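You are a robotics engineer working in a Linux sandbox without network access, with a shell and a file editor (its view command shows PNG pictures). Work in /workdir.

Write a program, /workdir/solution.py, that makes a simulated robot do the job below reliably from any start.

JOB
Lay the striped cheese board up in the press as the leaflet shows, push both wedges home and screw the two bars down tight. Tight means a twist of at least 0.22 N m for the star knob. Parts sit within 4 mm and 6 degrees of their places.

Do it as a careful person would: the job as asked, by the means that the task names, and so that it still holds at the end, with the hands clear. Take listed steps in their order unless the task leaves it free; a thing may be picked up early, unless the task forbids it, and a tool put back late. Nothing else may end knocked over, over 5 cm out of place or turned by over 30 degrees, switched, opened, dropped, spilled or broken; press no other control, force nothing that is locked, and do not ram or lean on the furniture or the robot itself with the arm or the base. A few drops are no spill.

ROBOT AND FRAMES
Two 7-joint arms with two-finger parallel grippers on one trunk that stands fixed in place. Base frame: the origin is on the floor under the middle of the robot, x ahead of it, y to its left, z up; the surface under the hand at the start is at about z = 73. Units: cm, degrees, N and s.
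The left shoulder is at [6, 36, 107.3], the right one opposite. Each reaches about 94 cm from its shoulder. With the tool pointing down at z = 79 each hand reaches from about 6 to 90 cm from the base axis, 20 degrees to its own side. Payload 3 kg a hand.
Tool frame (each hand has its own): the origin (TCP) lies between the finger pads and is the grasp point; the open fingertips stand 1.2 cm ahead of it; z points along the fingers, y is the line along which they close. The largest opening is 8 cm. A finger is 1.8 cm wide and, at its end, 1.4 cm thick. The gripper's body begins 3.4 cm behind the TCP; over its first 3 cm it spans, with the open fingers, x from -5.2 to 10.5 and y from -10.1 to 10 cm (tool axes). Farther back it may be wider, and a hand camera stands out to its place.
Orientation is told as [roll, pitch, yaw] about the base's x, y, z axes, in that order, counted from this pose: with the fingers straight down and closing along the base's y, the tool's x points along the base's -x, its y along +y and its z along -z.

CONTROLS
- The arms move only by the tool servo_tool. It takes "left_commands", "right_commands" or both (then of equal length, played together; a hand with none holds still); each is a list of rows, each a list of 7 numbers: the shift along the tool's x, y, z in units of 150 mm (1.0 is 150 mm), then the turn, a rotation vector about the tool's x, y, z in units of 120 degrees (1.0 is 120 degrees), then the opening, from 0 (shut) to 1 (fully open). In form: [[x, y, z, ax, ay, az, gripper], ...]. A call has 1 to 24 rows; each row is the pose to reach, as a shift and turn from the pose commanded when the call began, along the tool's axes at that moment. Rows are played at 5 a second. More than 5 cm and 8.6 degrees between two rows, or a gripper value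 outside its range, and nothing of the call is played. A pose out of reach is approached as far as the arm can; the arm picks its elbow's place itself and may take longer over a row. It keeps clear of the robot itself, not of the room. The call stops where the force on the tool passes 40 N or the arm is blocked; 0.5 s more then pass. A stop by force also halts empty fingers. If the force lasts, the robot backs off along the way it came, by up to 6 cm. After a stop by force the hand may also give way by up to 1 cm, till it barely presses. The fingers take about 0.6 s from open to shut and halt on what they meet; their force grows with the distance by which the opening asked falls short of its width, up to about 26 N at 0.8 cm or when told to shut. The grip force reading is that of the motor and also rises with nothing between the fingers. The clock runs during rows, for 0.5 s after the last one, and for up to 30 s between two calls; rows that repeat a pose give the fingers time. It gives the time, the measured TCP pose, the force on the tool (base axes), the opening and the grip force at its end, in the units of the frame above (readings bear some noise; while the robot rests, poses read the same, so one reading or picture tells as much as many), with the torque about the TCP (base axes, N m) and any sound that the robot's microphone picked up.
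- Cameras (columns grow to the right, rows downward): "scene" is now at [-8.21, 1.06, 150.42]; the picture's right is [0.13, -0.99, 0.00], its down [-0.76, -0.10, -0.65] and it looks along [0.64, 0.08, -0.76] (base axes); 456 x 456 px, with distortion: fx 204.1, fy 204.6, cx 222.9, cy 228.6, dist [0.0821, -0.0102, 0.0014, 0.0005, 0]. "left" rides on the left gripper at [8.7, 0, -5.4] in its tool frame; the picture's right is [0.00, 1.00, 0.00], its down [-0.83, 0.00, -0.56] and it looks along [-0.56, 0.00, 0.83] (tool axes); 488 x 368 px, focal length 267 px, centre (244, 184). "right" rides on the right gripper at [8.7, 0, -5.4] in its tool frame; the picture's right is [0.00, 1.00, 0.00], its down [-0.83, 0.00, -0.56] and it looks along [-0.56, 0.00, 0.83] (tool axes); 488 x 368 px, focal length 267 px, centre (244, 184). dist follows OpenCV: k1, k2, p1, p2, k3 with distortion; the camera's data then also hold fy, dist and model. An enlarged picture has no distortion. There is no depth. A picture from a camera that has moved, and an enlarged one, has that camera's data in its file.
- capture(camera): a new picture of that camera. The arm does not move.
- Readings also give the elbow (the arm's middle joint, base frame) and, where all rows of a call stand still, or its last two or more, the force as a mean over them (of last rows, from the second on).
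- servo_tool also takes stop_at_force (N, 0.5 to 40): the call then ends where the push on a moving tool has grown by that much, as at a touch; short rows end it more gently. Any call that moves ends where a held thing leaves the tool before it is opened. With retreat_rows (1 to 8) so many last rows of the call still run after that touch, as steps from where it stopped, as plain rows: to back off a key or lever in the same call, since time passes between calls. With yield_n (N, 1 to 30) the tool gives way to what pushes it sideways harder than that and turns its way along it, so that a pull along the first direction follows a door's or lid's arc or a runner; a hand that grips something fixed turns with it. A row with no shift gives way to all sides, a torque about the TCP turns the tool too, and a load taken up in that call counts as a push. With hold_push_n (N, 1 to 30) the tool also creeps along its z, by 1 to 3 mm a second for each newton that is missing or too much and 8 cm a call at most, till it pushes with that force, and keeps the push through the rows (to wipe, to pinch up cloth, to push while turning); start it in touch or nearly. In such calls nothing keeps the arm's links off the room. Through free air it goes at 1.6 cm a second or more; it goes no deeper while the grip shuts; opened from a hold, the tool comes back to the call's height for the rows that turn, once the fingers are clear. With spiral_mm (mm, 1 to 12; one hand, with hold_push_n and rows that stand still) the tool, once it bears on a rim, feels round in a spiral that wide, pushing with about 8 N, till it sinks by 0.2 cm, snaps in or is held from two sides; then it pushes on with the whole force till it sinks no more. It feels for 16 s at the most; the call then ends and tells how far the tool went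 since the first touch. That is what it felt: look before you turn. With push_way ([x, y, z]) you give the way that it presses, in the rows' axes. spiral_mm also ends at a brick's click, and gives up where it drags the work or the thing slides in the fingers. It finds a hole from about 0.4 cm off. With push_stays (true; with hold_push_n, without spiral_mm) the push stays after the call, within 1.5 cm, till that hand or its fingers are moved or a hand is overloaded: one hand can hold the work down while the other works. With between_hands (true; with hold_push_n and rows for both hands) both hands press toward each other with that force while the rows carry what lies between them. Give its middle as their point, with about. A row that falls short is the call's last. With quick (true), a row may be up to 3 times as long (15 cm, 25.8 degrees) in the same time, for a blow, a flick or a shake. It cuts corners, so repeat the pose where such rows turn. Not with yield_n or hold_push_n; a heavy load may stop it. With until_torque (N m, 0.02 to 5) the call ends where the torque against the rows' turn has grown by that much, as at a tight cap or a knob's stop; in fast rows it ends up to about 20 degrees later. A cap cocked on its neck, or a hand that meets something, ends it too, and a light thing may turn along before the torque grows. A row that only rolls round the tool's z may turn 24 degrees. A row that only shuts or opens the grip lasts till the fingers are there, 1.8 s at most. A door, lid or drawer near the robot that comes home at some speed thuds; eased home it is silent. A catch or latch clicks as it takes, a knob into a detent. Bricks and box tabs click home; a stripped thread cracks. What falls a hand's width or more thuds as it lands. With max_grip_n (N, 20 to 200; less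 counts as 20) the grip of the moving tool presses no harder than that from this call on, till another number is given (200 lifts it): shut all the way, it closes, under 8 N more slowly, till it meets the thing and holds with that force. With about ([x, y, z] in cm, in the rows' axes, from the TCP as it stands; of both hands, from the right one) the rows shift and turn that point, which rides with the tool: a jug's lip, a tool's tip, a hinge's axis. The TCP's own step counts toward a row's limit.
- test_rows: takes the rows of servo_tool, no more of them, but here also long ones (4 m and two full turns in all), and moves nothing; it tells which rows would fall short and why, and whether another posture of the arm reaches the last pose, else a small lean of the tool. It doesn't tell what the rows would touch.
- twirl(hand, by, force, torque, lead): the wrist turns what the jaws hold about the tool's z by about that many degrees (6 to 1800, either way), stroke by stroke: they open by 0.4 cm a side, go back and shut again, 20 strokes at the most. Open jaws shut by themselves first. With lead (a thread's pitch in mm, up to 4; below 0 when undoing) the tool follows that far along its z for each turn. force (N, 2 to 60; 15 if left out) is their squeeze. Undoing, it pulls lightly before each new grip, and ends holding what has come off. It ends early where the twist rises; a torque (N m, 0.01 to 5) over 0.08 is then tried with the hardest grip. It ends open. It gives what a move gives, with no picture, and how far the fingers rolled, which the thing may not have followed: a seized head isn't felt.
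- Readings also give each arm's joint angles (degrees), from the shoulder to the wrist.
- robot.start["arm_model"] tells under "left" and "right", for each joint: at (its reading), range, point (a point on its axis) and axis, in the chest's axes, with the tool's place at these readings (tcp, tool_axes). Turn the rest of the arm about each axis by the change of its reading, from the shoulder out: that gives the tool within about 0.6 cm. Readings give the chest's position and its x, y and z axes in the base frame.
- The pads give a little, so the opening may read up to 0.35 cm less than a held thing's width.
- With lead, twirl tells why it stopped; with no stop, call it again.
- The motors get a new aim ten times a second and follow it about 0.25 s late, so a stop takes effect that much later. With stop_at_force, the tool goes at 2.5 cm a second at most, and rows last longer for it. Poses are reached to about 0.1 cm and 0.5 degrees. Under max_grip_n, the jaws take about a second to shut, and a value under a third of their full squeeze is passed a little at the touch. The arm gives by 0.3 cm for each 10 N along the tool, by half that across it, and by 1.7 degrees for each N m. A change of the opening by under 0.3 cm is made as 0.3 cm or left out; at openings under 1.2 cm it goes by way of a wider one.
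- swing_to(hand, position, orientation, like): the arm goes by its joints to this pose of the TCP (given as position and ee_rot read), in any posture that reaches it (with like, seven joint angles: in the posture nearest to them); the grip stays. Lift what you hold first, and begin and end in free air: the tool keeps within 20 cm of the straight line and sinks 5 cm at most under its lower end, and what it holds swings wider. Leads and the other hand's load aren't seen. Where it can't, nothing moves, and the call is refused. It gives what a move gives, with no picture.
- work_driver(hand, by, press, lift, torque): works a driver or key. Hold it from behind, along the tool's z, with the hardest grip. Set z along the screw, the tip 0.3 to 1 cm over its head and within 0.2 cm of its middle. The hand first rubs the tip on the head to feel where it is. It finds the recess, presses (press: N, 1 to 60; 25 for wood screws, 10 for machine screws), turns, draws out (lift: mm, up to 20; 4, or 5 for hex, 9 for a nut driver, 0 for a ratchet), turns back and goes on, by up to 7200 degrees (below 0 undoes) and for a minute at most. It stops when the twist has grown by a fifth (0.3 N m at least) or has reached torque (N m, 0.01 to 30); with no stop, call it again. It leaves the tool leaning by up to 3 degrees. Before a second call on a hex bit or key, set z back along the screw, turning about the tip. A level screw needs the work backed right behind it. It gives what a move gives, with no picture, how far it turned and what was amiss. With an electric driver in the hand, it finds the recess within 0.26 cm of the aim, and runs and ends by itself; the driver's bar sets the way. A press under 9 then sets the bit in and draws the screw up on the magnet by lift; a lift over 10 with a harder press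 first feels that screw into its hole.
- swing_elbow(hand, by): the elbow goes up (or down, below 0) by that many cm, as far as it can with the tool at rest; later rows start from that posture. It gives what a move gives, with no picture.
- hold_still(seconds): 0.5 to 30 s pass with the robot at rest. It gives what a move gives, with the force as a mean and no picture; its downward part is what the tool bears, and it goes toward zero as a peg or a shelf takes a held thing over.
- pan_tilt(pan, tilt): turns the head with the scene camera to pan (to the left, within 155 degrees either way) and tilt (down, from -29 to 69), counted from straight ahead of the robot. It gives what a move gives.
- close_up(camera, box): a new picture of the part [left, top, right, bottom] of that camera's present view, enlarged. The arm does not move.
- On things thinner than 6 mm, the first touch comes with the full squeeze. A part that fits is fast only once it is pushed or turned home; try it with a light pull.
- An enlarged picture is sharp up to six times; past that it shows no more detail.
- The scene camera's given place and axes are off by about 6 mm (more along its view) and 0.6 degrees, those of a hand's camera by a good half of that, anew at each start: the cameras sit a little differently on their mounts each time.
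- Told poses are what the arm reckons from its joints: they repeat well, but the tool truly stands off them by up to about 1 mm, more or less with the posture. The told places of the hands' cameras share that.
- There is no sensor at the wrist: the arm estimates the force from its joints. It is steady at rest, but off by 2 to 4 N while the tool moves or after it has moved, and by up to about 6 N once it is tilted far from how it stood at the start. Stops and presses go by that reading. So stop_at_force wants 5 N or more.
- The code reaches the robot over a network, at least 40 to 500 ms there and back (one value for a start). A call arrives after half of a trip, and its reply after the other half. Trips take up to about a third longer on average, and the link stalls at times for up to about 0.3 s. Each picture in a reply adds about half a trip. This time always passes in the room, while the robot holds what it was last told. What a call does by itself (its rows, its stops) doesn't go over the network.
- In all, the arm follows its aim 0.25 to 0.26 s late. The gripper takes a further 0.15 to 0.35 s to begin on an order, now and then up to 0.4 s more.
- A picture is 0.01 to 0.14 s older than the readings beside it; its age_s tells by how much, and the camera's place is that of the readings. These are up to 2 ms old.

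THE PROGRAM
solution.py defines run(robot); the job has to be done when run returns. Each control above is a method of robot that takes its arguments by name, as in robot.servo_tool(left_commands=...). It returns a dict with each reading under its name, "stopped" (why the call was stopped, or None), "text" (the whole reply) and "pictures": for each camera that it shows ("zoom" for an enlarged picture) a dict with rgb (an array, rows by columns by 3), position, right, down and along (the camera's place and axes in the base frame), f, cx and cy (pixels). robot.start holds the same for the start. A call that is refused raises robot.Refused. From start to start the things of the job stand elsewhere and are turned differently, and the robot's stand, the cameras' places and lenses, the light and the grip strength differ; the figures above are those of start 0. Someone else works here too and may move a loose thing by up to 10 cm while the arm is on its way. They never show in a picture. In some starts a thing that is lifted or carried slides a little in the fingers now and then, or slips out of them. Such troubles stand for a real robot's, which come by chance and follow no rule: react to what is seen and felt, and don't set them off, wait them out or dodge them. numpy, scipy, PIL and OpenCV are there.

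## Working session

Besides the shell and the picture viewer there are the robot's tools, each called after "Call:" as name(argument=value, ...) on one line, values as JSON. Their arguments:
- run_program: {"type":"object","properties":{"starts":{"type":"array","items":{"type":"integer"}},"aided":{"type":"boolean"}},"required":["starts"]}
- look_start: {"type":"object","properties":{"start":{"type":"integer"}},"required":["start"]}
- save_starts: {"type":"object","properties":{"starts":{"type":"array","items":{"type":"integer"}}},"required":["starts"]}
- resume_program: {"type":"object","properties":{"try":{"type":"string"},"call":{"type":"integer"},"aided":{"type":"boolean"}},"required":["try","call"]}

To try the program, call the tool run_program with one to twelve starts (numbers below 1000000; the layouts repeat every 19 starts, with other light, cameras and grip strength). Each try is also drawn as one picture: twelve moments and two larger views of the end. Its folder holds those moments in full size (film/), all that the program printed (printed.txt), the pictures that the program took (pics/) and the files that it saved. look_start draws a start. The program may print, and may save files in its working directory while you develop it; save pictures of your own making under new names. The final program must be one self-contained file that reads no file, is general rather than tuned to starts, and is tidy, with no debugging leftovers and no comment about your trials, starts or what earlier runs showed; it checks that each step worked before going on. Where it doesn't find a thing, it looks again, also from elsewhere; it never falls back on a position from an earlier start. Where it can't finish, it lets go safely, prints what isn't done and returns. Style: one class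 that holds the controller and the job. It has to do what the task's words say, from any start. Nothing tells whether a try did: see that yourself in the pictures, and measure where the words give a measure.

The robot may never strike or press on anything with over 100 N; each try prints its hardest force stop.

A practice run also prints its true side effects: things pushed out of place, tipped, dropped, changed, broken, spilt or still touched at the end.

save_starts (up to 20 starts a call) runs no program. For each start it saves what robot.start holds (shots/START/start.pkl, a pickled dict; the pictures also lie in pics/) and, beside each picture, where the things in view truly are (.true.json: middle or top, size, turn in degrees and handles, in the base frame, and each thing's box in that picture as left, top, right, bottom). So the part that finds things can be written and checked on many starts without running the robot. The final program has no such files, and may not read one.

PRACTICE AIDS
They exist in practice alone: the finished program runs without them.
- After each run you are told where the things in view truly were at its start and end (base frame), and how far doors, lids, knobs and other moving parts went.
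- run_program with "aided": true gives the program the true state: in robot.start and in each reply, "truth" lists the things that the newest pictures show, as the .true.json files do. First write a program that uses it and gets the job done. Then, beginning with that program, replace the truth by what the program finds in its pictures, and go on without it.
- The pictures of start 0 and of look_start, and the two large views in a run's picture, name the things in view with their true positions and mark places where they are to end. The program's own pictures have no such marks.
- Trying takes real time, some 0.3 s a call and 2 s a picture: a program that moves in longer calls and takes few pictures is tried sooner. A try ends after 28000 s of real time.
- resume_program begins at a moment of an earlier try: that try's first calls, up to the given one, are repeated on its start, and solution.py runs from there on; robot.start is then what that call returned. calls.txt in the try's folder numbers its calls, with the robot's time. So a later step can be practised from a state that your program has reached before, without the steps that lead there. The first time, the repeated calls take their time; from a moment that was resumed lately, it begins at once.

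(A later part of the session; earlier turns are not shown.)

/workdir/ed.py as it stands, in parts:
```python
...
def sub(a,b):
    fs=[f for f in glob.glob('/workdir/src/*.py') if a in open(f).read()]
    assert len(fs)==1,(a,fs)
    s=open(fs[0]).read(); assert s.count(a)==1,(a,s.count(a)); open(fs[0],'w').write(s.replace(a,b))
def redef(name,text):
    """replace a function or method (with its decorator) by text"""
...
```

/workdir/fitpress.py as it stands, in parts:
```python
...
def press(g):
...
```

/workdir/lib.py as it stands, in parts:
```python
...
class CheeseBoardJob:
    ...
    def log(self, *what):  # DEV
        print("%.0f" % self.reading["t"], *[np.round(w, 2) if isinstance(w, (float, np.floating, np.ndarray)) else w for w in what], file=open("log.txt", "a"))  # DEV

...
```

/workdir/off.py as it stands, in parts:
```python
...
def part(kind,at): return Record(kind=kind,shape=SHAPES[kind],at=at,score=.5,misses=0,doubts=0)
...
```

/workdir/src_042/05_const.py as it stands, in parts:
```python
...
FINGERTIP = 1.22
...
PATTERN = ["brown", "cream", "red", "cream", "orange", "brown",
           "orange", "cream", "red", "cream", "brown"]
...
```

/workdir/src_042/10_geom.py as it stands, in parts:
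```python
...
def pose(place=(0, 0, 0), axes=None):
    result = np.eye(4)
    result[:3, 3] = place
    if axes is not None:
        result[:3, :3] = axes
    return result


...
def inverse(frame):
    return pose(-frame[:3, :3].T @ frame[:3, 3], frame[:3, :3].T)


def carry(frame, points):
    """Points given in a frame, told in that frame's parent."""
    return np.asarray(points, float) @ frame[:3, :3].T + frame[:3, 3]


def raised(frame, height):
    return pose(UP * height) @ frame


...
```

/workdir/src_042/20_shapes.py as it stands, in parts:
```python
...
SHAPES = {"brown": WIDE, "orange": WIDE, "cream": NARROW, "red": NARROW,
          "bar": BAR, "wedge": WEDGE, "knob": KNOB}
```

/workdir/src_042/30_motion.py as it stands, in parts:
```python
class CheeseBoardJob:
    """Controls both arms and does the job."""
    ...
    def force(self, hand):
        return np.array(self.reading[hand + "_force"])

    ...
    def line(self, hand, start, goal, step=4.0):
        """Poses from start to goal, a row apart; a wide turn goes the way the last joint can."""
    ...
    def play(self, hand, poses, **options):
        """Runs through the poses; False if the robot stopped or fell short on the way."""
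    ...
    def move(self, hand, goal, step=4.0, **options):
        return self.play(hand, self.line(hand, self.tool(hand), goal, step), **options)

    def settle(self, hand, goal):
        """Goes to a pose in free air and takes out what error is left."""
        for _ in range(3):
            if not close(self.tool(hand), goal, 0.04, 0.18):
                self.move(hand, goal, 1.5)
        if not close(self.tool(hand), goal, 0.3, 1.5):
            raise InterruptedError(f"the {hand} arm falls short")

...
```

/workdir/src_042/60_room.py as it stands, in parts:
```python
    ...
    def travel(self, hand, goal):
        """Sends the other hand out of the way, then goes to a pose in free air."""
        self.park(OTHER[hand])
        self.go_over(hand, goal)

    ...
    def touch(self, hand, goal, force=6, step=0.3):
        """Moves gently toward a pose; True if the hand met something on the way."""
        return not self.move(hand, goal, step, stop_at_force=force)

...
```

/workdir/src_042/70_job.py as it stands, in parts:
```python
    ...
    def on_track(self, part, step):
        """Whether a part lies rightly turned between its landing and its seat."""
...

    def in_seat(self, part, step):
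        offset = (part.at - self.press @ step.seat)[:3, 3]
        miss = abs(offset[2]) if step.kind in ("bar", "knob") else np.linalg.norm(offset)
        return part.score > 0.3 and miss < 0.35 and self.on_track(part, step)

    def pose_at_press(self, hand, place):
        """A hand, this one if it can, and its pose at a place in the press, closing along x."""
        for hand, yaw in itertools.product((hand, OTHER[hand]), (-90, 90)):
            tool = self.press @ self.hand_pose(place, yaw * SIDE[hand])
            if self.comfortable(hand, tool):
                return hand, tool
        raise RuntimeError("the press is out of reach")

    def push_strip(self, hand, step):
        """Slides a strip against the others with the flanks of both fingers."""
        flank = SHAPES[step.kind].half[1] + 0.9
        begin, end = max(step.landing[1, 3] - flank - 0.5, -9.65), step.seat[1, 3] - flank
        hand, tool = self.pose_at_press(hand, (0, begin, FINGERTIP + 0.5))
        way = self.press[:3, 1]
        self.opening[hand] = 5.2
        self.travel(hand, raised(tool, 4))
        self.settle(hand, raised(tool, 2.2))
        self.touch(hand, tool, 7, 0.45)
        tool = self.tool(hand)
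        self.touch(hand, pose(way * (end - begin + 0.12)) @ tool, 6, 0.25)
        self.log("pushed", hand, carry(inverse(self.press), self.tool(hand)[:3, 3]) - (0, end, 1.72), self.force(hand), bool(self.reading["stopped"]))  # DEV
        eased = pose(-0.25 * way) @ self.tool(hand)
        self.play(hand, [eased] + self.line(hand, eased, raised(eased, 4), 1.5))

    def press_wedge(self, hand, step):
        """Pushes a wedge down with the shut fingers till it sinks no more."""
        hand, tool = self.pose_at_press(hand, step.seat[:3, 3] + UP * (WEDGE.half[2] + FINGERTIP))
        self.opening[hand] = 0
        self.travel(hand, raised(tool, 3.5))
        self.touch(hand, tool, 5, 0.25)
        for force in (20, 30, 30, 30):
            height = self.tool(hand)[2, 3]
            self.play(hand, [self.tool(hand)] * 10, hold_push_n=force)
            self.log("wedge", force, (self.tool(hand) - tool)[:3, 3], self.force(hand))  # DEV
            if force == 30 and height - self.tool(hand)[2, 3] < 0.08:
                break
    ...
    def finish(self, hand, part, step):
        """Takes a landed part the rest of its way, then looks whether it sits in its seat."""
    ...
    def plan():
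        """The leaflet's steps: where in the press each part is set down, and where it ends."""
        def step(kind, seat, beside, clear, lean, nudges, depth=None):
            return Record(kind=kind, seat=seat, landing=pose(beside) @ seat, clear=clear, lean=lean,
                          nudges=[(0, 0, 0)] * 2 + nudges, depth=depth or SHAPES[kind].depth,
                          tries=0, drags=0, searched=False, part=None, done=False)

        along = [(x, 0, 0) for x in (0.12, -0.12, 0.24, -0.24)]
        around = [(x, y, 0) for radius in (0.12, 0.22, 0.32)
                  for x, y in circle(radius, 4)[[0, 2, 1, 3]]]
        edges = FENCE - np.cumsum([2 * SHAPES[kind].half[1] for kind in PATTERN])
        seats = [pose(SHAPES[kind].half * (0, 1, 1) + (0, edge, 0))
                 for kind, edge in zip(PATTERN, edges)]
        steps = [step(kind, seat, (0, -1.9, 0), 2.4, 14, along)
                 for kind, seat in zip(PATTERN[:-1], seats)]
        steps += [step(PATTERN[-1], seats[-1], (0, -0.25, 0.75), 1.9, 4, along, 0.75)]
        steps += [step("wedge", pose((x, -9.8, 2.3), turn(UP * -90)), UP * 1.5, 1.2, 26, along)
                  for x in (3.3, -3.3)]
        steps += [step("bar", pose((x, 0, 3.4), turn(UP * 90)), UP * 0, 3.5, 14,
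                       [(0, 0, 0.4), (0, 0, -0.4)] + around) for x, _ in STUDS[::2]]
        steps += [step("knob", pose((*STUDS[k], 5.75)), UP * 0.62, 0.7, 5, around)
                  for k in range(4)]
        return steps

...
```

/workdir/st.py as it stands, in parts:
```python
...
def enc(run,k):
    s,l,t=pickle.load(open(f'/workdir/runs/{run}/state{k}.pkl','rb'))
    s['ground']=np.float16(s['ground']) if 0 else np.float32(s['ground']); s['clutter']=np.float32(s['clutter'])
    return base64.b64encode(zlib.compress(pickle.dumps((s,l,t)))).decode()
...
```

```bash
cd /workdir && sed -n 486,565p runs/042_start172/calls.txt | awk '{printf "%s %s %s | ", $1,$2,$4}'; python3 - <<'E'
import glob,cv2,numpy as np
fs=['/workdir/runs/042_start172/pics/'+n+'.png' for n in '521_left 526_left 538_zoom 540_zoom 543_zoom 545_zoom'.split()]
ims=[]
for f in fs:
    im=cv2.resize(cv2.imread(f),(560,420))
    cv2.putText(im,f.split('/')[-1],(5,20),0,0.6,(0,0,255),2)
    ims.append(im)
cv2.imwrite('/workdir/m.png',np.vstack([np.hstack(ims[i:i+3]) for i in range(0,6,3)]))
E
cat > solution.py <<'E'
def run(robot):
    s = robot.start
    print({k: s[k] for k in s if k.endswith(("position", "force", "ee_rot", "width")) or k in ("stopped", "t")})
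E
```

```text
486 695.0 servo_tool | 487 696.4 servo_tool | 488 697.6 servo_tool | 489 698.9 servo_tool | 490 702.5 servo_tool | 491 702.6 close_up | 492 704.6 servo_tool | 493 704.6 close_up | 494 708.9 servo_tool | 495 712.7 servo_tool | 496 712.7 close_up | 497 714.5 servo_tool | 498 714.6 close_up | 499 719.2 servo_tool | 500 719.2 close_up | 501 721.2 servo_tool | 502 721.2 close_up | 503 725.1 servo_tool | 504 725.2 capture | 505 726.5 servo_tool | 506 727.2 servo_tool | 507 728.1 servo_tool | 508 729.9 servo_tool | 509 731.6 servo_tool | 510 733.6 servo_tool | 511 733.6 capture | 512 737.5 servo_tool | 513 737.5 capture | 514 738.4 servo_tool | 515 739.1 servo_tool | 516 739.9 servo_tool | 517 742.3 servo_tool | 518 743.4 servo_tool | 519 744.8 servo_tool | 520 744.8 capture | 521 745.7 servo_tool | 522 746.5 servo_tool | 523 747.2 servo_tool | 524 749.5 servo_tool | 525 750.5 servo_tool | 526 751.9 servo_tool | 527 751.9 capture | 528 752.8 servo_tool | 529 753.6 servo_tool | 530 754.3 servo_tool | 531 756.5 servo_tool | 532 757.6 servo_tool | 533 759.0 servo_tool | 534 759.0 capture | 535 759.9 servo_tool | 536 760.6 servo_tool | 537 761.4 servo_tool | 538 763.6 servo_tool | 539 764.5 servo_tool | 540 767.1 servo_tool | 541 767.2 capture | 542 769.6 servo_tool | 543 771.3 servo_tool | 544 772.8 servo_tool | 545 774.4 servo_tool | 546 777.8 servo_tool | 547 777.8 close_up | 548 779.8 servo_tool | 549 779.8 close_up | 550 783.7 servo_tool | 551 783.8 capture | 552 784.8 servo_tool | 553 785.5 servo_tool | 554 786.3 servo_tool | 555 788.0 servo_tool | 556 789.9 servo_tool | 557 792.0 servo_tool | 558 792.1 capture | 559 794.7 servo_tool | 560 794.8 capture | 561 795.6 servo_tool | 562 796.4 servo_tool | 563 797.2 servo_tool | 564 799.5 servo_tool | 565 800.4 servo_tool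 | 
```

View /workdir/m.png

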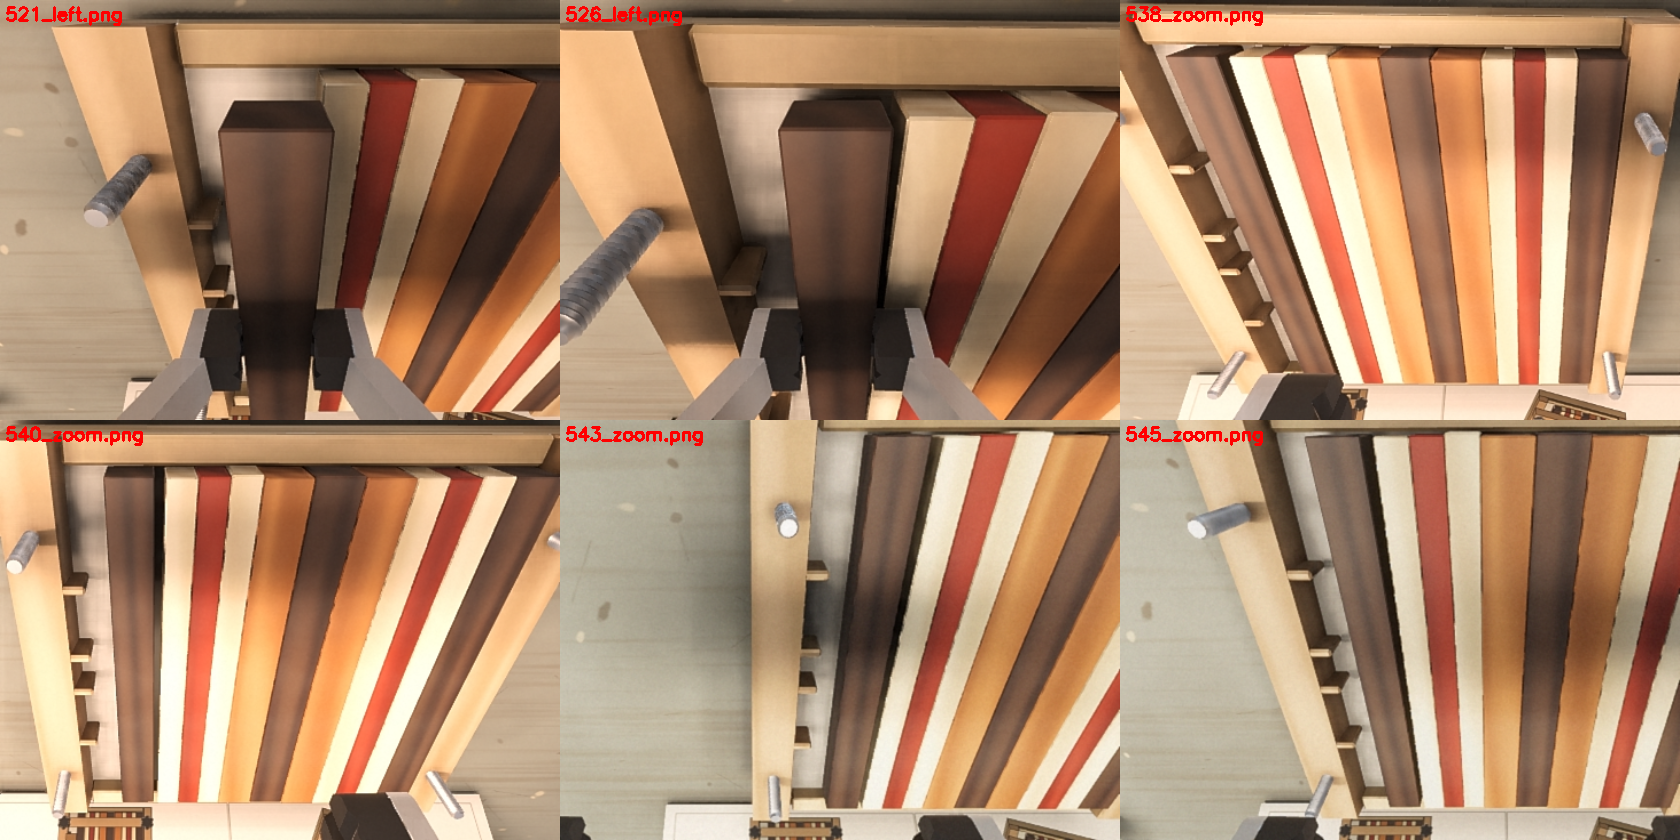

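Call:
resume_program(try="042_start172", call=487)

```text
start 172: the program ran to its end; ended at 696 s after 0 calls; force stops 0; side effects: press strip1 is still touched; picture: runs/043_start172/film.png
truly, at the start (base frame, cm): brown hardwood strip middle [68.5, 23.8, 75.3], turned -91.0 degrees; cream hardwood strip middle [68.8, -20.6, 75.3], turned -89.0 degrees; red hardwood strip middle [69.1, 33.0, 75.3], turned -90.0 degrees; cream hardwood strip middle [68.5, 28.4, 75.3], turned -91.0 degrees; orange hardwood strip middle [68.8, -11.4, 75.3], turned -89.0 degrees; brown hardwood strip middle [69.1, -25.2, 75.3], turned -90.0 degrees; orange hardwood strip middle [68.5, 42.2, 75.3], turned -91.0 degrees; cream hardwood strip middle [68.8, -16.0, 75.3], turned -89.0 degrees; red hardwood strip middle [69.1, -29.8, 75.3], turned -90.0 degrees; cream hardwood strip middle [44.8, 39.2, 74.9], turned 140.0 degrees; brown hardwood strip middle [68.8, 37.6, 75.3], turned -89.0 degrees; oak wedge middle [94.4, -26.0, 76.5], turned 87.0 degrees; oak wedge middle [84.7, -30.9, 76.5], turned -138.0 degrees; clamping bar middle [46.4, 13.9, 75.1], turned 72.0 degrees; clamping bar middle [53.1, -34.9, 75.4], turned 173.0 degrees; star knob middle [92.5, 43.4, 75.3], turned 87.0 degrees
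truly, at the end (base frame, cm): brown hardwood strip middle [66.3, -1.4, 78.0], turned -89.0 degrees; cream hardwood strip middle [66.2, 3.7, 78.0], turned -90.0 degrees; red hardwood strip middle [66.4, 13.1, 78.0], turned -90.0 degrees; cream hardwood strip middle [66.3, 14.5, 78.0], turned -90.0 degrees; orange hardwood strip middle [66.3, 5.5, 78.0], turned -90.0 degrees; brown hardwood strip middle [66.3, 7.7, 78.0], turned -90.0 degrees; orange hardwood strip middle [66.3, 9.9, 78.0], turned -90.0 degrees; cream hardwood strip middle [66.3, 11.7, 78.0], turned -90.0 degrees; red hardwood strip middle [66.3, 2.3, 78.0], turned -90.0 degrees; cream hardwood strip middle [66.3, 0.9, 78.0], turned -90.0 degrees; brown hardwood strip middle [66.3, 16.3, 78.0], turned -90.0 degrees; oak wedge middle [94.4, -26.0, 76.5], turned 87.0 degrees; oak wedge middle [84.7, -30.9, 76.5], turned -138.0 degrees; clamping bar middle [46.4, 13.9, 75.1], turned 72.0 degrees; clamping bar middle [53.1, -34.9, 75.4], turned 173.0 degrees; star knob middle [92.5, 43.4, 75.3], turned 87.0 degrees
{'stopped': "stopped in row 4 (left hand): the force on the tool changed by as much as was asked; the commanded pose now lies on the row's line, as far along as the tool got", 't': 696.4, 'left_position': [66.31, -3.42, 80.25], 'left_ee_rot': [-0.1, 0.0, -90.3], 'left_force': [1.5, 0.2, -0.8], 'left_gripper_width': 5.21, 'left_grip_force': 0.0, 'right_position': [40.26, -50.03, 104.11], 'right_ee_rot': [0.0, 0.3, 0.2], 'right_force': [0.7, -0.7, -1.3], 'right_gripper_width': 7.99, 'right_grip_force': 0.1, 'chest position': [0.01, 0.01, 107.3]}
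```

Call:
resume_program(try="042_start172", call=488)

```text
start 172: the program ran to its end; ended at 698 s after 0 calls; force stops 0; side effects: none; picture: runs/044_start172/film.png
truly, at the start (base frame, cm): brown hardwood strip middle [68.5, 23.8, 75.3], turned -91.0 degrees; cream hardwood strip middle [68.8, -20.6, 75.3], turned -89.0 degrees; red hardwood strip middle [69.1, 33.0, 75.3], turned -90.0 degrees; cream hardwood strip middle [68.5, 28.4, 75.3], turned -91.0 degrees; orange hardwood strip middle [68.8, -11.4, 75.3], turned -89.0 degrees; brown hardwood strip middle [69.1, -25.2, 75.3], turned -90.0 degrees; orange hardwood strip middle [68.5, 42.2, 75.3], turned -91.0 degrees; cream hardwood strip middle [68.8, -16.0, 75.3], turned -89.0 degrees; red hardwood strip middle [69.1, -29.8, 75.3], turned -90.0 degrees; cream hardwood strip middle [44.8, 39.2, 74.9], turned 140.0 degrees; brown hardwood strip middle [68.8, 37.6, 75.3], turned -89.0 degrees; oak wedge middle [94.4, -26.0, 76.5], turned 87.0 degrees; oak wedge middle [84.7, -30.9, 76.5], turned -138.0 degrees; clamping bar middle [46.4, 13.9, 75.1], turned 72.0 degrees; clamping bar middle [53.1, -34.9, 75.4], turned 173.0 degrees; star knob middle [92.5, 43.4, 75.3], turned 87.0 degrees
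truly, at the end (base frame, cm): brown hardwood strip middle [66.3, -1.2, 78.0], turned -89.0 degrees; cream hardwood strip middle [66.2, 3.7, 78.0], turned -90.0 degrees; red hardwood strip middle [66.4, 13.1, 78.0], turned -90.0 degrees; cream hardwood strip middle [66.3, 14.5, 78.0], turned -90.0 degrees; orange hardwood strip middle [66.3, 5.5, 78.0], turned -90.0 degrees; brown hardwood strip middle [66.3, 7.7, 78.0], turned -90.0 degrees; orange hardwood strip middle [66.3, 9.9, 78.0], turned -90.0 degrees; cream hardwood strip middle [66.3, 11.7, 78.0], turned -90.0 degrees; red hardwood strip middle [66.3, 2.3, 78.0], turned -90.0 degrees; cream hardwood strip middle [66.3, 0.9, 78.0], turned -90.0 degrees; brown hardwood strip middle [66.3, 16.3, 78.0], turned -90.0 degrees; oak wedge middle [94.4, -26.0, 76.5], turned 87.0 degrees; oak wedge middle [84.7, -30.9, 76.5], turned -138.0 degrees; clamping bar middle [46.4, 13.9, 75.1], turned 72.0 degrees; clamping bar middle [53.1, -34.9, 75.4], turned 173.0 degrees; star knob middle [91.6, 31.3, 75.3], turned 99.0 degrees
{'stopped': None, 't': 697.6, 'left_position': [66.36, -2.65, 80.26], 'left_ee_rot': [0.0, 0.0, -90.3], 'left_force': [0.5, 0.2, -1.8], 'left_gripper_width': 5.21, 'left_grip_force': 0.0, 'right_position': [40.26, -50.03, 104.1], 'right_ee_rot': [0.0, 0.3, 0.2], 'right_force': [0.8, -0.9, -1.4], 'right_gripper_width': 7.99, 'right_grip_force': 0.1, 'chest position': [0.01, 0.01, 107.3]}
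```

Call:
resume_program(try="042_start172", call=517)

```text
start 172: the program ran to its end; ended at 742 s after 0 calls; force stops 0; side effects: press wedge2 is still touched; picture: runs/045_start172/film.png
truly, at the start (base frame, cm): brown hardwood strip middle [68.5, 23.8, 75.3], turned -91.0 degrees; cream hardwood strip middle [68.8, -20.6, 75.3], turned -89.0 degrees; red hardwood strip middle [69.1, 33.0, 75.3], turned -90.0 degrees; cream hardwood strip middle [68.5, 28.4, 75.3], turned -91.0 degrees; orange hardwood strip middle [68.8, -11.4, 75.3], turned -89.0 degrees; brown hardwood strip middle [69.1, -25.2, 75.3], turned -90.0 degrees; orange hardwood strip middle [68.5, 42.2, 75.3], turned -91.0 degrees; cream hardwood strip middle [68.8, -16.0, 75.3], turned -89.0 degrees; red hardwood strip middle [69.1, -29.8, 75.3], turned -90.0 degrees; cream hardwood strip middle [44.8, 39.2, 74.9], turned 140.0 degrees; brown hardwood strip middle [68.8, 37.6, 75.3], turned -89.0 degrees; oak wedge middle [94.4, -26.0, 76.5], turned 87.0 degrees; oak wedge middle [84.7, -30.9, 76.5], turned -138.0 degrees; clamping bar middle [46.4, 13.9, 75.1], turned 72.0 degrees; clamping bar middle [53.1, -34.9, 75.4], turned 173.0 degrees; star knob middle [92.5, 43.4, 75.3], turned 87.0 degrees
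truly, at the end (base frame, cm): brown hardwood strip middle [66.3, -1.2, 78.0], turned -89.0 degrees; cream hardwood strip middle [66.2, 3.7, 78.0], turned -90.0 degrees; red hardwood strip middle [66.4, 13.1, 78.0], turned -90.0 degrees; cream hardwood strip middle [66.3, 14.5, 78.0], turned -90.0 degrees; orange hardwood strip middle [66.3, 5.5, 78.0], turned -90.0 degrees; brown hardwood strip middle [66.3, 7.7, 78.0], turned -90.0 degrees; orange hardwood strip middle [66.3, 9.9, 78.0], turned -90.0 degrees; cream hardwood strip middle [66.3, 11.7, 78.0], turned -90.0 degrees; red hardwood strip middle [66.3, 2.3, 78.0], turned -90.0 degrees; cream hardwood strip middle [66.3, 0.9, 78.0], turned -90.0 degrees; brown hardwood strip middle [66.3, 16.3, 78.0], turned -90.0 degrees; oak wedge middle [69.6, -3.6, 81.4], turned -89.0 degrees; clamping bar middle [46.4, 13.9, 75.1], turned 72.0 degrees; clamping bar middle [53.1, -34.9, 75.4], turned 173.0 degrees; star knob middle [92.5, 43.4, 75.3], turned 87.0 degrees; star knob middle [91.6, 31.3, 75.3], turned 99.0 degrees
{'stopped': "stopped in row 9 (right hand): the force on the tool changed by as much as was asked; the commanded pose now lies on the row's line, as far along as the tool got", 't': 742.3, 'left_position': [40.16, 50.06, 103.93], 'left_ee_rot': [0.0, -0.3, -0.2], 'left_force': [-0.2, 1.5, -1.6], 'left_gripper_width': 7.99, 'left_grip_force': 0.0, 'right_position': [69.6, -3.57, 82.95], 'right_ee_rot': [0.1, -12.4, 90.3], 'right_force': [1.1, -1.3, -0.5], 'right_gripper_width': 3.6, 'right_grip_force': 34.5, 'chest position': [0.01, 0.01, 107.3]}
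```

```bash
cd /workdir && cp final_041.py solution.py; for f in runs/03[4-8]_*/printed.txt; do d=$(dirname $f); ls $d | grep -v -e film -e pics -e calls -e solution -e pkl | tr '\n' ' '; break; done; cat lg.sh; cat src/89_dev.py
```

```text
printed.txt #!/bin/bash
# lg.sh run_glob checkpoint lines [width]   or  lg.sh run t=T lines
if [[ $2 == t=* ]]; then C="\$1+0>=${2#t=}{p=1} p"; else C="/CHECKPOINT $2 /{p=1} p"; fi
grep -v "^   call" runs/$1/log.txt | awk "$C" | head -$3 | sed 's/  */ /g; s/\[ /[/g; s/ \]/]/g; s/np.float64//; s/array//; s/and): the force on the tool changed by as muc/F/; s/ERR \[[^]]*[0-9][0-9]\.[^]]*\].*//' | cut -c1-${4:-160}

    def log(self, *what):  # DEV
        print("%.0f" % self.reading["t"], *[np.round(w, 2) if isinstance(w, (float, np.floating, np.ndarray)) else w for w in what], file=open("log.txt", "a"))  # DEV

    def truth_error(self, part):  # DEV
        things = [t for t in getattr(self.robot, "last_truth", None) or () if part.kind in t["name"].split()]  # DEV
        if not things: return ""  # DEV
        t = min(things, key=lambda t: np.linalg.norm(part.at[:3, 3] - t["centre"]))  # DEV
        return "ERR %s yaw %s tilt %s" % (np.round(part.at[:3, 3] - t["centre"], 2), t["yaw"], t["tilt"])  # DEV

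    def checkpoint(self):  # DEV
        import pickle  # DEV
        slim = lambda parts: [(p.kind, p.at, p.score) for p in parts]  # DEV
        state = {k: getattr(self, k) for k in ("mount_error", "balance", "press", "ground", "far_edge", "clutter", "decoys", "leaflets")}  # DEV
        pickle.dump((state, slim(self.loose), slim(self.seated)), open("state%d.pkl" % len(self.seated), "wb"))  # DEV
        self.log("CHECKPOINT", len(self.seated), "call", self.robot.calls)  # DEV

    def restore(self):  # DEV
        if not STATE: return False  # DEV
        import pickle, base64, zlib  # DEV
        state, loose, seated = pickle.loads(zlib.decompress(base64.b64decode(STATE)))  # DEV
        vars(self).update(state); self.ground = np.float64(self.ground); self.clutter = np.float64(self.clutter); self.ground_tree = cKDTree(self.ground[:, :2])  # DEV
        self.loose, self.seated = ([Record(kind=k, shape=SHAPES[k], at=at, score=s, misses=0, doubts=0) for k, at, s in parts] for parts in (loose, seated))  # DEV
        for step, part in zip(self.steps, self.seated): step.done, step.part = True, part  # DEV
        return True  # DEV
```

```bash
cd /workdir && python3 - <<'E'
import glob,re,numpy as np
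num=lambda s:[float(x) for x in re.findall(r'-?\d+\.?\d*(?:e[-+]?\d+)?',s)]
rows=[];conf=[]
for f in sorted(glob.glob('runs/03[0-8]_*/log.txt')):
    k=0
    for l in open(f):
        if ' STEP ' in l: seat=num(l.split('STEP')[1]); kind=l.split()[2]
        if ' pushed ' in l:
            v=num(l.split('pushed')[1]); rows.append((f.split('/')[1],l.split()[0],seat[1],v[1],v[2],l.split()[-1]))
        if ' confirm ' in l and kind in('brown','cream','red','orange'):
            v=num(l.split('confirm')[1]); conf.append((f.split('/')[1],l.split()[0],seat[1],*v[:7]))
a=np.array([r[2:5] for r in rows]); print(len(a))
last=a[:,0]<-7
for n,m in(('last',last),('others',~last)):
    print(n,m.sum(),np.percentile(a[m,1],[0,1,5,50,95,100]),np.percentile(a[m,2],[0,5,50,95,99,100]))
for r in rows:
    if r[3]<-0.15 or r[4]>0.3: print(r)
c=np.array([r[2:] for r in conf]); print(np.percentile(c[:,2],[0,1,5,50,95,99,100]))
for r in conf:
    if abs(r[4])>0.14: print(r)
E
grep -n "def take_up" -A48 src/*.py | cut -d- -f3-; cat mkres.sh 2>/dev/null; cat build.sh final.sh x.py; ls *.sh *.py | tr '\n' ' '
```

```text
531
last 47 [-0.08   -0.0708 -0.047  -0.01    0.06    0.1   ] [-0.07   -0.047   0.02    0.097   0.1154  0.12  ]
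others 484 [-1.09   -0.1    -0.05    0.01    0.0785  0.13  ] [-0.1    -0.07    0.01    0.0785  0.1     0.13  ]
('035_start122', '354', 6.9, -0.51, 0.03, 'True')
('035_start122', '801', -5.3, -1.09, 0.04, 'True')
[-0.38  -0.057 -0.01   0.02   0.05   0.07   0.31 ]
('033_start114', '761', -3.9, 0.04, 0.31, 0.13, 95.24, -0.21, 0.65, 0.69)
('033_start118', '615', -3.9, 0.04, 0.31, 0.12, 95.64, -0.3, 0.62, 0.68)
('035_start122', '362', 6.9, -0.05, -0.38, 0.07, 1.11, 0.31, 0.02, 0.72)
src/65_pick.py:201:    def take_up(self, step):
        """Picks up the handiest part for a step, or makes room round one if none is free."""
        parts, seat = self.lying(step.kind), self.press @ step.seat

        def effort(part):
            grasp = self.plan_grasp(part, step)
            return ((grasp.cost if grasp else 60) + 20 * max(SURE_SCORE - part.score, 0)
                    + 0.03 * np.linalg.norm((part.at - seat)[:3, 3]))

        fresh = [part for part in parts if part is self.stray]
        part = self.stray = fresh[0] if fresh else min(parts, key=effort)
        if self.inspect(part) < SURE_SCORE:
            part.doubts += 1
            if part.doubts > 7:
                self.write_off(part)
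        if part.score < 0.33:
            self.forget(part)
            self.lost = part
        elif self.on_track(part, step):
            self.forget(part)
            self.finish(self.nearest_hand(seat), part, step)
        else:
            grasp = self.plan_grasp(part, step)
            if not part.shape.ends and (grasp is None or grasp.cost > 20):
                grasp = self.plan_grasp(part, step, 12000, grasp)
            if grasp is None or part.misses > 2:
                self.drag(part, step)
            else:
                self.close_on(grasp)
                self.lift(grasp.hand, part)

    def lift(self, hand, part):
        """Raises the part just gripped, unless it turns out to be fast to something."""
        start = self.tool(hand)
        if self.touch(hand, self.backed_off(start, 3.5), 9, 0.5):
            self.jaws(hand, 0)
            if self.width(hand) > 0.8:
                self.touch(hand, start, 20, 0.25)
                self.loose.append(part)
                self.let_go(hand)
                raise InterruptedError(f"the {part.kind} is stuck")
        part.misses, part.doubts, self.blocked = 0, 0, []
        self.regard_load()
#!/bin/bash
# build.sh [experiment.py]
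cd /workdir; cat src/[0-9]*.py $1 > solution.py; python3 -c "import ast;ast.parse(open('solution.py').read())"
#!/bin/bash
cd /workdir; cat src/[0-9]*.py | grep -v "# DEV$" | python3 -c "
import sys,re
s=sys.stdin.read()
s=re.sub(r'\n+def run\(robot\)','\n\n\ndef run(robot)',s)
s=re.sub(r'\n+(def |class |@func)',r'\n\n\n\1',s).replace('lru_cache(None)\n\n\n','lru_cache(None)\n')
open('solution.py','w').write(s)"; python3 lint.py
TIME_CAP=4200
base.py build.sh chk.py dump.py e1.py e2.py e3.py e4.py e5.py e6.py e7.py ed.py ends.py final.sh final_041.py fitpress.py lg.sh lib.py lint.py looks.py mkx.py mont.py odd.py off.py p.py p1.py p2.py p3.py p4.py p5.py par.sh pk.py pk.sh solution.py st.py stats.py t1.py t10.py t100.py t101.py t102.py t103.py t104.py t105.py t106.py t11.py t110.py t111.py t112.py t113.py t114.py t115.py t12.py t13.py t14.py t2.py t20.py t21.py t22.py t23.py t24.py t25.py t26.py t3.py t30.py t31.py t32.py t33.py t34.py t35.py t36.py t37.py t38.py t39.py t4.py t40.py t41.py t5.py t50.py t51.py t52.py t53.py t54.py t55.py t56.py t57.py t58.py t59.py t6.py t60.py t61.py t62.py t63.py t64.py t65.py t66.py t67.py t68.py t69.py t7.py t70.py t8.py t80.py t81.py t82.py t83.py t84.py t85.py t86.py t87.py t88.py t89.py t9.py t90.py t91.py t92.py t93.py t94.py t95.py t96.py t97.py t98.py t99.py tri.py x.py xs.py 
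```

```bash
cd /workdir && cat ed.py mkx.py xs.py src/90_run.py && cat > p.py <<'E'
from ed import *
redef("push_strip", '''    def push_strip(self, hand, step):
        """Slides a strip against the others with the flanks of both fingers.

        Where they come down on the strip instead of beside it, they first draw it on by its top.
        """
        flank = SHAPES[step.kind].half[1] + 0.9
        begin, end = max(step.landing[1, 3] - flank - 0.5, -9.65), step.seat[1, 3] - flank
        hand, tool = self.pose_at_press(hand, (0, begin, FINGERTIP + 0.5))
        way = self.press[:3, 1]
        step.pushes += 1
        self.opening[hand] = 5.2
        self.travel(hand, raised(tool, 4))
        for spare in (3, 2, 1, 0):
            self.settle(hand, raised(tool, 2.2))
            self.touch(hand, tool, 7, 0.45)
            start = self.tool(hand)
            if start[2, 3] < tool[2, 3] + 1 or not spare:
                break
            stroke = self.line(hand, start, pose(0.6 * way) @ start, 0.15)
            self.play(hand, [start] * 5 + stroke, hold_push_n=6)
            self.log("drawn", (self.tool(hand) - tool)[:3, 3], self.force(hand), self.reading["stopped"])  # DEV
            self.move(hand, raised(self.tool(hand), tool[2, 3] + 2.6 - self.tool(hand)[2, 3]), 1.0)
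        self.touch(hand, pose(way * (end - begin + 0.12)) @ start, 6, 0.25)
        self.log("pushed", hand, carry(inverse(self.press), self.tool(hand)[:3, 3]) - (0, end, 1.72), self.force(hand), bool(self.reading["stopped"]))  # DEV
        eased = pose(-0.25 * way) @ self.tool(hand)
        self.play(hand, [eased] + self.line(hand, eased, raised(eased, 4), 1.5))
''')
redef("in_seat", '''    def in_seat(self, part, step):
        """Whether a part is at its place; a strip that gapes after one push is due for another."""
        offset = (inverse(self.press) @ part.at - step.seat)[:3, 3]
        miss = abs(offset[2]) if step.kind in ("bar", "knob") else np.linalg.norm(offset)
        gapes = step.pushes == 1 and offset[1] < -0.15
        return part.score > 0.3 and miss < 0.35 and not gapes and self.on_track(part, step)
''')
sub("tries=0, drags=0, searched", "tries=0, drags=0, pushes=0, searched")
sub('''UP * 1.5, 1.2, 26, along)
                  for x in (3.3, -3.3)]''', '''UP * 1.5, 1.2, 26,
                       [(0, -0.3, 0)] + [(x, -0.2, 0) for x, _, _ in along]) for x in (3.3, -3.3)]''')
E
python3 p.py && diff -r src src_042 | head -90; ./build.sh xs.py
```

```text
import glob
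def sub(a,b):
    fs=[f for f in glob.glob('/workdir/src/*.py') if a in open(f).read()]
    assert len(fs)==1,(a,fs)
    s=open(fs[0]).read(); assert s.count(a)==1,(a,s.count(a)); open(fs[0],'w').write(s.replace(a,b))
def redef(name,text):
    """replace a function or method (with its decorator) by text"""
    import re
    for f in glob.glob('/workdir/src/*.py'):
        s=open(f).read(); m=re.search(r'^( *)(@.*\n *)?def %s\('%name,s,re.M)
        if m:
            ind=len(m.group(1)); e=re.compile(r'\n+(?= {0,%d}\S)'%ind).search(s,m.end())
            end=e.start() if e else len(s.rstrip())
            open(f,'w').write(s[:m.start()]+text.strip('\n')+s[end:] if text else s[:m.start()].rstrip('\n')+s[end:]); return
    assert 0,name
from st import enc
S={843:enc('024_start5',11),987:enc('024_start1',12),2448:enc('024_start3',19)}
open('x.py','w').write('STATES=%r\n'%S+'''
_run = run
def run(robot):
    global STATE, STOP_AFTER
    t = min(STATES, key=lambda k: abs(k - robot.start["t"])); STATE = STATES[t]; STOP_AFTER = 13
    if t > 2000:
        CheeseBoardJob.screw = _probe; CheeseBoardJob.go_round_knobs = _go
    _run(robot)
def _truth(self, hand):
    import time
    self.robot.capture(camera=hand)
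    self.log("TRUTH", time.strftime("%H:%M:%S"), [(t["name"][-4:], t["centre"], t["yaw"], t["tilt"], {k: v for k, v in t.items() if k not in ("name", "centre", "yaw", "tilt", "box", "size")}) for t in self.robot.last_truth if "knob" in t["name"]])
def _probe(self, hand, angle, squeeze):
    mid = self.tool(hand)
    for rep in range(2 if hand == "right" else 0):
        self.jaws(hand, 0, max_grip_n=200)
        self.play(hand, [turned(mid, UP * a) for a in range(0, 91, 8)]); self.jaws(hand, 5.4); self.move(hand, mid); _truth(self, hand)
        for torque in (0.1, 0.16, 0.22, 0.29, 0.36, 0.43, 0.5) if rep == 0 else (0.36,):
            self.reading = self.robot.twirl(hand=hand, by=130, force=30, torque=torque, lead=LEAD)
            self.log("TWIRL", torque, self.reading["fingers rolled"], self.reading["strokes"], self.reading["stopped"])
            self.jaws(hand, 5.4); self.move(hand, mid); _truth(self, hand)
    self.log("zero", hand, self.reading[hand + "_ft_torque"][2])
    self.jaws(hand, 0, max_grip_n=200); T = []
    for a in range(-12, -100, -12):
        self.play(hand, [turned(mid, UP * (a + 6)), turned(mid, UP * a)]); T.append(self.reading[hand + "_ft_torque"][2])
    self.log("T", np.array(T), self.reading[hand + "_grip_force"])
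    self.jaws(hand, 5.4); self.log("zero", hand, self.reading[hand + "_ft_torque"][2])
    _truth(self, hand)
    self.move(hand, raised(self.tool(hand), 4), 1.0)
def _go(self, steps):
    for k in (3, 2):
        steps[k].part = self.seated[15 + k]; self.tighten(steps[k])
''')
STOP_AFTER=0


class Spy:  # DEV
    def __init__(self, robot): self.robot, self.calls, self.last_truth, self.start, self.Refused = robot, 0, None, robot.start, robot.Refused  # DEV
    def __getattr__(self, name):  # DEV
        def call(**options):  # DEV
            reply = getattr(self.robot, name)(**options); self.calls += 1  # DEV
            if name in ("capture", "close_up"): self.last_truth = reply.get("truth")  # DEV
            odd = {k: str(v)[:110] for k, v in reply.items() if k not in self.start and not any(w in k for w in ("truth", "rolled", "strokes", "mean", "allow", "taken"))}  # DEV
            if odd or "limit" in str(reply.get("stopped")): print("   call", self.calls, odd, reply.get("stopped"), file=open("log.txt", "a"))  # DEV
            return reply  # DEV
        return call  # DEV
STATE, STOP_AFTER, TIME_CAP, WANTED = None, 99, 3300, lambda job, step: True  # DEV
def run(robot):
    np.set_printoptions(precision=2, suppress=True, linewidth=200); robot = Spy(robot)  # DEV
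    CheeseBoardJob(robot).run()
diff -r src/70_job.py src_042/70_job.py
107,108c107
<         """Whether a part is at its place; a strip that gapes after one push is due for another."""
<         offset = (inverse(self.press) @ part.at - step.seat)[:3, 3]
---
>         offset = (part.at - self.press @ step.seat)[:3, 3]
110,111c109
<         gapes = step.pushes == 1 and offset[1] < -0.15
<         return part.score > 0.3 and miss < 0.35 and not gapes and self.on_track(part, step)
---
>         return part.score > 0.3 and miss < 0.35 and self.on_track(part, step)
122,125c120
<         """Slides a strip against the others with the flanks of both fingers.
< 
<         Where they come down on the strip instead of beside it, they first draw it on by its top.
<         """
---
>         """Slides a strip against the others with the flanks of both fingers."""
130d124
<         step.pushes += 1
133,143c127,130
<         for spare in (3, 2, 1, 0):
<             self.settle(hand, raised(tool, 2.2))
<             self.touch(hand, tool, 7, 0.45)
<             start = self.tool(hand)
<             if start[2, 3] < tool[2, 3] + 1 or not spare:
<                 break
<             stroke = self.line(hand, start, pose(0.6 * way) @ start, 0.15)
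<             self.play(hand, [start] * 5 + stroke, hold_push_n=6)
<             self.log("drawn", (self.tool(hand) - tool)[:3, 3], self.force(hand), self.reading["stopped"])  # DEV
<             self.move(hand, raised(self.tool(hand), tool[2, 3] + 2.6 - self.tool(hand)[2, 3]), 1.0)
<         self.touch(hand, pose(way * (end - begin + 0.12)) @ start, 6, 0.25)
---
>         self.settle(hand, raised(tool, 2.2))
>         self.touch(hand, tool, 7, 0.45)
>         tool = self.tool(hand)
>         self.touch(hand, pose(way * (end - begin + 0.12)) @ tool, 6, 0.25)
292c279
<                           tries=0, drags=0, pushes=0, searched=False, part=None, done=False)
---
>                           tries=0, drags=0, searched=False, part=None, done=False)
303,304c290,291
<         steps += [step("wedge", pose((x, -9.8, 2.3), turn(UP * -90)), UP * 1.5, 1.2, 26,
<                        [(0, -0.3, 0)] + [(x, -0.2, 0) for x, _, _ in along]) for x in (3.3, -3.3)]
---
>         steps += [step("wedge", pose((x, -9.8, 2.3), turn(UP * -90)), UP * 1.5, 1.2, 26, along)
>                   for x in (3.3, -3.3)]
```

Call:
resume_program(try="042_start172", call=1)

```text
start 172: the program ran to its end; ended at 168 s after 132 calls; force stops 0; side effects: none; picture: runs/046_start172/film.png
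truly, at the start (base frame, cm): brown hardwood strip middle [68.5, 23.8, 75.3], turned -91.0 degrees; cream hardwood strip middle [68.8, -20.6, 75.3], turned -89.0 degrees; red hardwood strip middle [69.1, 33.0, 75.3], turned -90.0 degrees; cream hardwood strip middle [68.5, 28.4, 75.3], turned -91.0 degrees; orange hardwood strip middle [68.8, -11.4, 75.3], turned -89.0 degrees; brown hardwood strip middle [69.1, -25.2, 75.3], turned -90.0 degrees; orange hardwood strip middle [68.5, 42.2, 75.3], turned -91.0 degrees; cream hardwood strip middle [68.8, -16.0, 75.3], turned -89.0 degrees; red hardwood strip middle [69.1, -29.8, 75.3], turned -90.0 degrees; cream hardwood strip middle [44.8, 39.2, 74.9], turned 140.0 degrees; brown hardwood strip middle [68.8, 37.6, 75.3], turned -89.0 degrees; oak wedge middle [94.4, -26.0, 76.5], turned 87.0 degrees; oak wedge middle [84.7, -30.9, 76.5], turned -138.0 degrees; clamping bar middle [46.4, 13.9, 75.1], turned 72.0 degrees; clamping bar middle [53.1, -34.9, 75.4], turned 173.0 degrees; star knob middle [92.5, 43.4, 75.3], turned 87.0 degrees
truly, at the end (base frame, cm): brown hardwood strip middle [68.5, 23.8, 75.3], turned -91.0 degrees; cream hardwood strip middle [68.8, -20.6, 75.3], turned -89.0 degrees; red hardwood strip middle [69.1, 33.0, 75.3], turned -90.0 degrees; cream hardwood strip middle [68.5, 28.4, 75.3], turned -91.0 degrees; orange hardwood strip middle [68.8, -11.4, 75.3], turned -89.0 degrees; brown hardwood strip middle [69.1, -25.2, 75.3], turned -90.0 degrees; orange hardwood strip middle [68.5, 42.2, 75.3], turned -91.0 degrees; cream hardwood strip middle [68.8, -16.0, 75.3], turned -89.0 degrees; red hardwood strip middle [69.1, -29.8, 75.3], turned -90.0 degrees; cream hardwood strip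 middle [44.8, 39.2, 74.9], turned 140.0 degrees; brown hardwood strip middle [68.8, 37.6, 75.3], turned -89.0 degrees; oak wedge middle [94.4, -26.0, 76.5], turned 87.0 degrees; oak wedge middle [84.7, -30.9, 76.5], turned -138.0 degrees; clamping bar middle [46.4, 13.9, 75.1], turned 72.0 degrees; clamping bar middle [53.1, -34.9, 75.4], turned 173.0 degrees; star knob middle [92.5, 43.4, 75.3], turned 87.0 degrees
Stopped: enough. Not done: brown strip, cream strip, red strip, cream strip, orange strip, brown strip, orange strip, cream strip, red strip, cream strip, brown strip, wedge, wedge, bar, bar, knob, knob, knob, knob, tightening.
```

```bash
cd /workdir && cat st.py && cat > mkx.py <<'E'
from st import enc
open('xr.py','w').write('STATE=%r\n'%enc('046_start172',0)+'''
STOP_AFTER = 13
_restore = CheeseBoardJob.restore
def _again(self):
    _restore(self)
    self.loose = [p for p in self.loose if p.kind not in PATTERN]
    n = 10 if self.reading["t"] < 700 else 11
    parts = [Record(kind=s.kind, shape=SHAPES[s.kind], at=self.press @ s.seat, score=0.8, misses=0, doubts=0) for s in self.steps[:11]]
    for s, p in zip(self.steps[:n], parts):
        s.done, s.part = True, p; self.seated.append(p)
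    if n == 10:
        self.finish("left", parts[10], self.steps[10])
    return True
CheeseBoardJob.restore = _again
''')
E
python3 mkx.py && ./build.sh xr.py
```

```text
"""st.py run state -> prints base64 of a checkpoint"""
import sys,pickle,zlib,base64,numpy as np
def enc(run,k):
    s,l,t=pickle.load(open(f'/workdir/runs/{run}/state{k}.pkl','rb'))
    s['ground']=np.float16(s['ground']) if 0 else np.float32(s['ground']); s['clutter']=np.float32(s['clutter'])
    return base64.b64encode(zlib.compress(pickle.dumps((s,l,t)))).decode()
if __name__=='__main__': print(enc(*sys.argv[1:3]))
```

Call:
resume_program(try="042_start172", call=482)

```text
start 172: the program ran to its end; ended at 872 s after 104 calls; force stops 0; side effects: none; picture: runs/047_start172/film.png
truly, at the start (base frame, cm): brown hardwood strip middle [68.5, 23.8, 75.3], turned -91.0 degrees; cream hardwood strip middle [68.8, -20.6, 75.3], turned -89.0 degrees; red hardwood strip middle [69.1, 33.0, 75.3], turned -90.0 degrees; cream hardwood strip middle [68.5, 28.4, 75.3], turned -91.0 degrees; orange hardwood strip middle [68.8, -11.4, 75.3], turned -89.0 degrees; brown hardwood strip middle [69.1, -25.2, 75.3], turned -90.0 degrees; orange hardwood strip middle [68.5, 42.2, 75.3], turned -91.0 degrees; cream hardwood strip middle [68.8, -16.0, 75.3], turned -89.0 degrees; red hardwood strip middle [69.1, -29.8, 75.3], turned -90.0 degrees; cream hardwood strip middle [44.8, 39.2, 74.9], turned 140.0 degrees; brown hardwood strip middle [68.8, 37.6, 75.3], turned -89.0 degrees; oak wedge middle [94.4, -26.0, 76.5], turned 87.0 degrees; oak wedge middle [84.7, -30.9, 76.5], turned -138.0 degrees; clamping bar middle [46.4, 13.9, 75.1], turned 72.0 degrees; clamping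 bar middle [53.1, -34.9, 75.4], turned 173.0 degrees; star knob middle [92.5, 43.4, 75.3], turned 87.0 degrees
truly, at the end (base frame, cm): brown hardwood strip middle [66.3, -0.8, 78.0], turned -90.0 degrees; cream hardwood strip middle [66.2, 3.8, 78.0], turned -90.0 degrees; red hardwood strip middle [66.4, 13.2, 78.0], turned -90.0 degrees; cream hardwood strip middle [66.3, 14.6, 78.0], turned -90.0 degrees; orange hardwood strip middle [66.3, 5.6, 78.0], turned -90.0 degrees; brown hardwood strip middle [66.3, 7.8, 78.0], turned -90.0 degrees; orange hardwood strip middle [66.4, 10.0, 78.0], turned -90.0 degrees; cream hardwood strip middle [66.3, 11.8, 78.0], turned -90.0 degrees; red hardwood strip middle [66.3, 2.4, 78.0], turned -90.0 degrees; cream hardwood strip middle [66.3, 1.0, 78.0], turned -90.0 degrees; brown hardwood strip middle [66.3, 16.4, 78.0], turned -90.0 degrees; oak wedge middle [63.1, -3.5, 79.2], turned -90.0 degrees; oak wedge middle [69.6, -3.5, 79.2], turned -90.0 degrees; clamping bar middle [46.4, 13.9, 75.1], turned 72.0 degrees; clamping bar middle [53.1, -34.9, 75.4], turned 173.0 degrees; star knob middle [92.5, 43.4, 75.3], turned 87.0 degrees
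Stopped: enough. Not done: bar, bar, knob, knob, knob, knob, tightening.
```

Call:
resume_program(try="042_start172", call=498)

```text
start 172: the program ran to its end; ended at 884 s after 101 calls; force stops 0; side effects: none; picture: runs/048_start172/film.png
truly, at the start (base frame, cm): brown hardwood strip middle [68.5, 23.8, 75.3], turned -91.0 degrees; cream hardwood strip middle [68.8, -20.6, 75.3], turned -89.0 degrees; red hardwood strip middle [69.1, 33.0, 75.3], turned -90.0 degrees; cream hardwood strip middle [68.5, 28.4, 75.3], turned -91.0 degrees; orange hardwood strip middle [68.8, -11.4, 75.3], turned -89.0 degrees; brown hardwood strip middle [69.1, -25.2, 75.3], turned -90.0 degrees; orange hardwood strip middle [68.5, 42.2, 75.3], turned -91.0 degrees; cream hardwood strip middle [68.8, -16.0, 75.3], turned -89.0 degrees; red hardwood strip middle [69.1, -29.8, 75.3], turned -90.0 degrees; cream hardwood strip middle [44.8, 39.2, 74.9], turned 140.0 degrees; brown hardwood strip middle [68.8, 37.6, 75.3], turned -89.0 degrees; oak wedge middle [94.4, -26.0, 76.5], turned 87.0 degrees; oak wedge middle [84.7, -30.9, 76.5], turned -138.0 degrees; clamping bar middle [46.4, 13.9, 75.1], turned 72.0 degrees; clamping bar middle [53.1, -34.9, 75.4], turned 173.0 degrees; star knob middle [92.5, 43.4, 75.3], turned 87.0 degrees
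truly, at the end (base frame, cm): brown hardwood strip middle [66.3, -0.9, 78.0], turned -90.0 degrees; cream hardwood strip middle [66.2, 3.7, 78.0], turned -90.0 degrees; red hardwood strip middle [66.4, 13.1, 78.0], turned -90.0 degrees; cream hardwood strip middle [66.3, 14.5, 78.0], turned -90.0 degrees; orange hardwood strip middle [66.3, 5.5, 78.0], turned -90.0 degrees; brown hardwood strip middle [66.3, 7.7, 78.0], turned -90.0 degrees; orange hardwood strip middle [66.4, 9.9, 78.0], turned -90.0 degrees; cream hardwood strip middle [66.3, 11.7, 78.0], turned -90.0 degrees; red hardwood strip middle [66.3, 2.3, 78.0], turned -90.0 degrees; cream hardwood strip middle [66.4, 0.9, 78.0], turned -90.0 degrees; brown hardwood strip middle [66.3, 16.3, 78.0], turned -90.0 degrees; oak wedge middle [63.0, -3.5, 79.2], turned -90.0 degrees; oak wedge middle [69.6, -3.6, 79.2], turned -90.0 degrees; clamping bar middle [46.4, 13.9, 75.1], turned 72.0 degrees; clamping bar middle [53.1, -34.9, 75.4], turned 173.0 degrees; star knob middle [92.5, 43.4, 75.3], turned 87.0 degrees
Stopped: enough. Not done: bar, bar, knob, knob, knob, knob, tightening.
```

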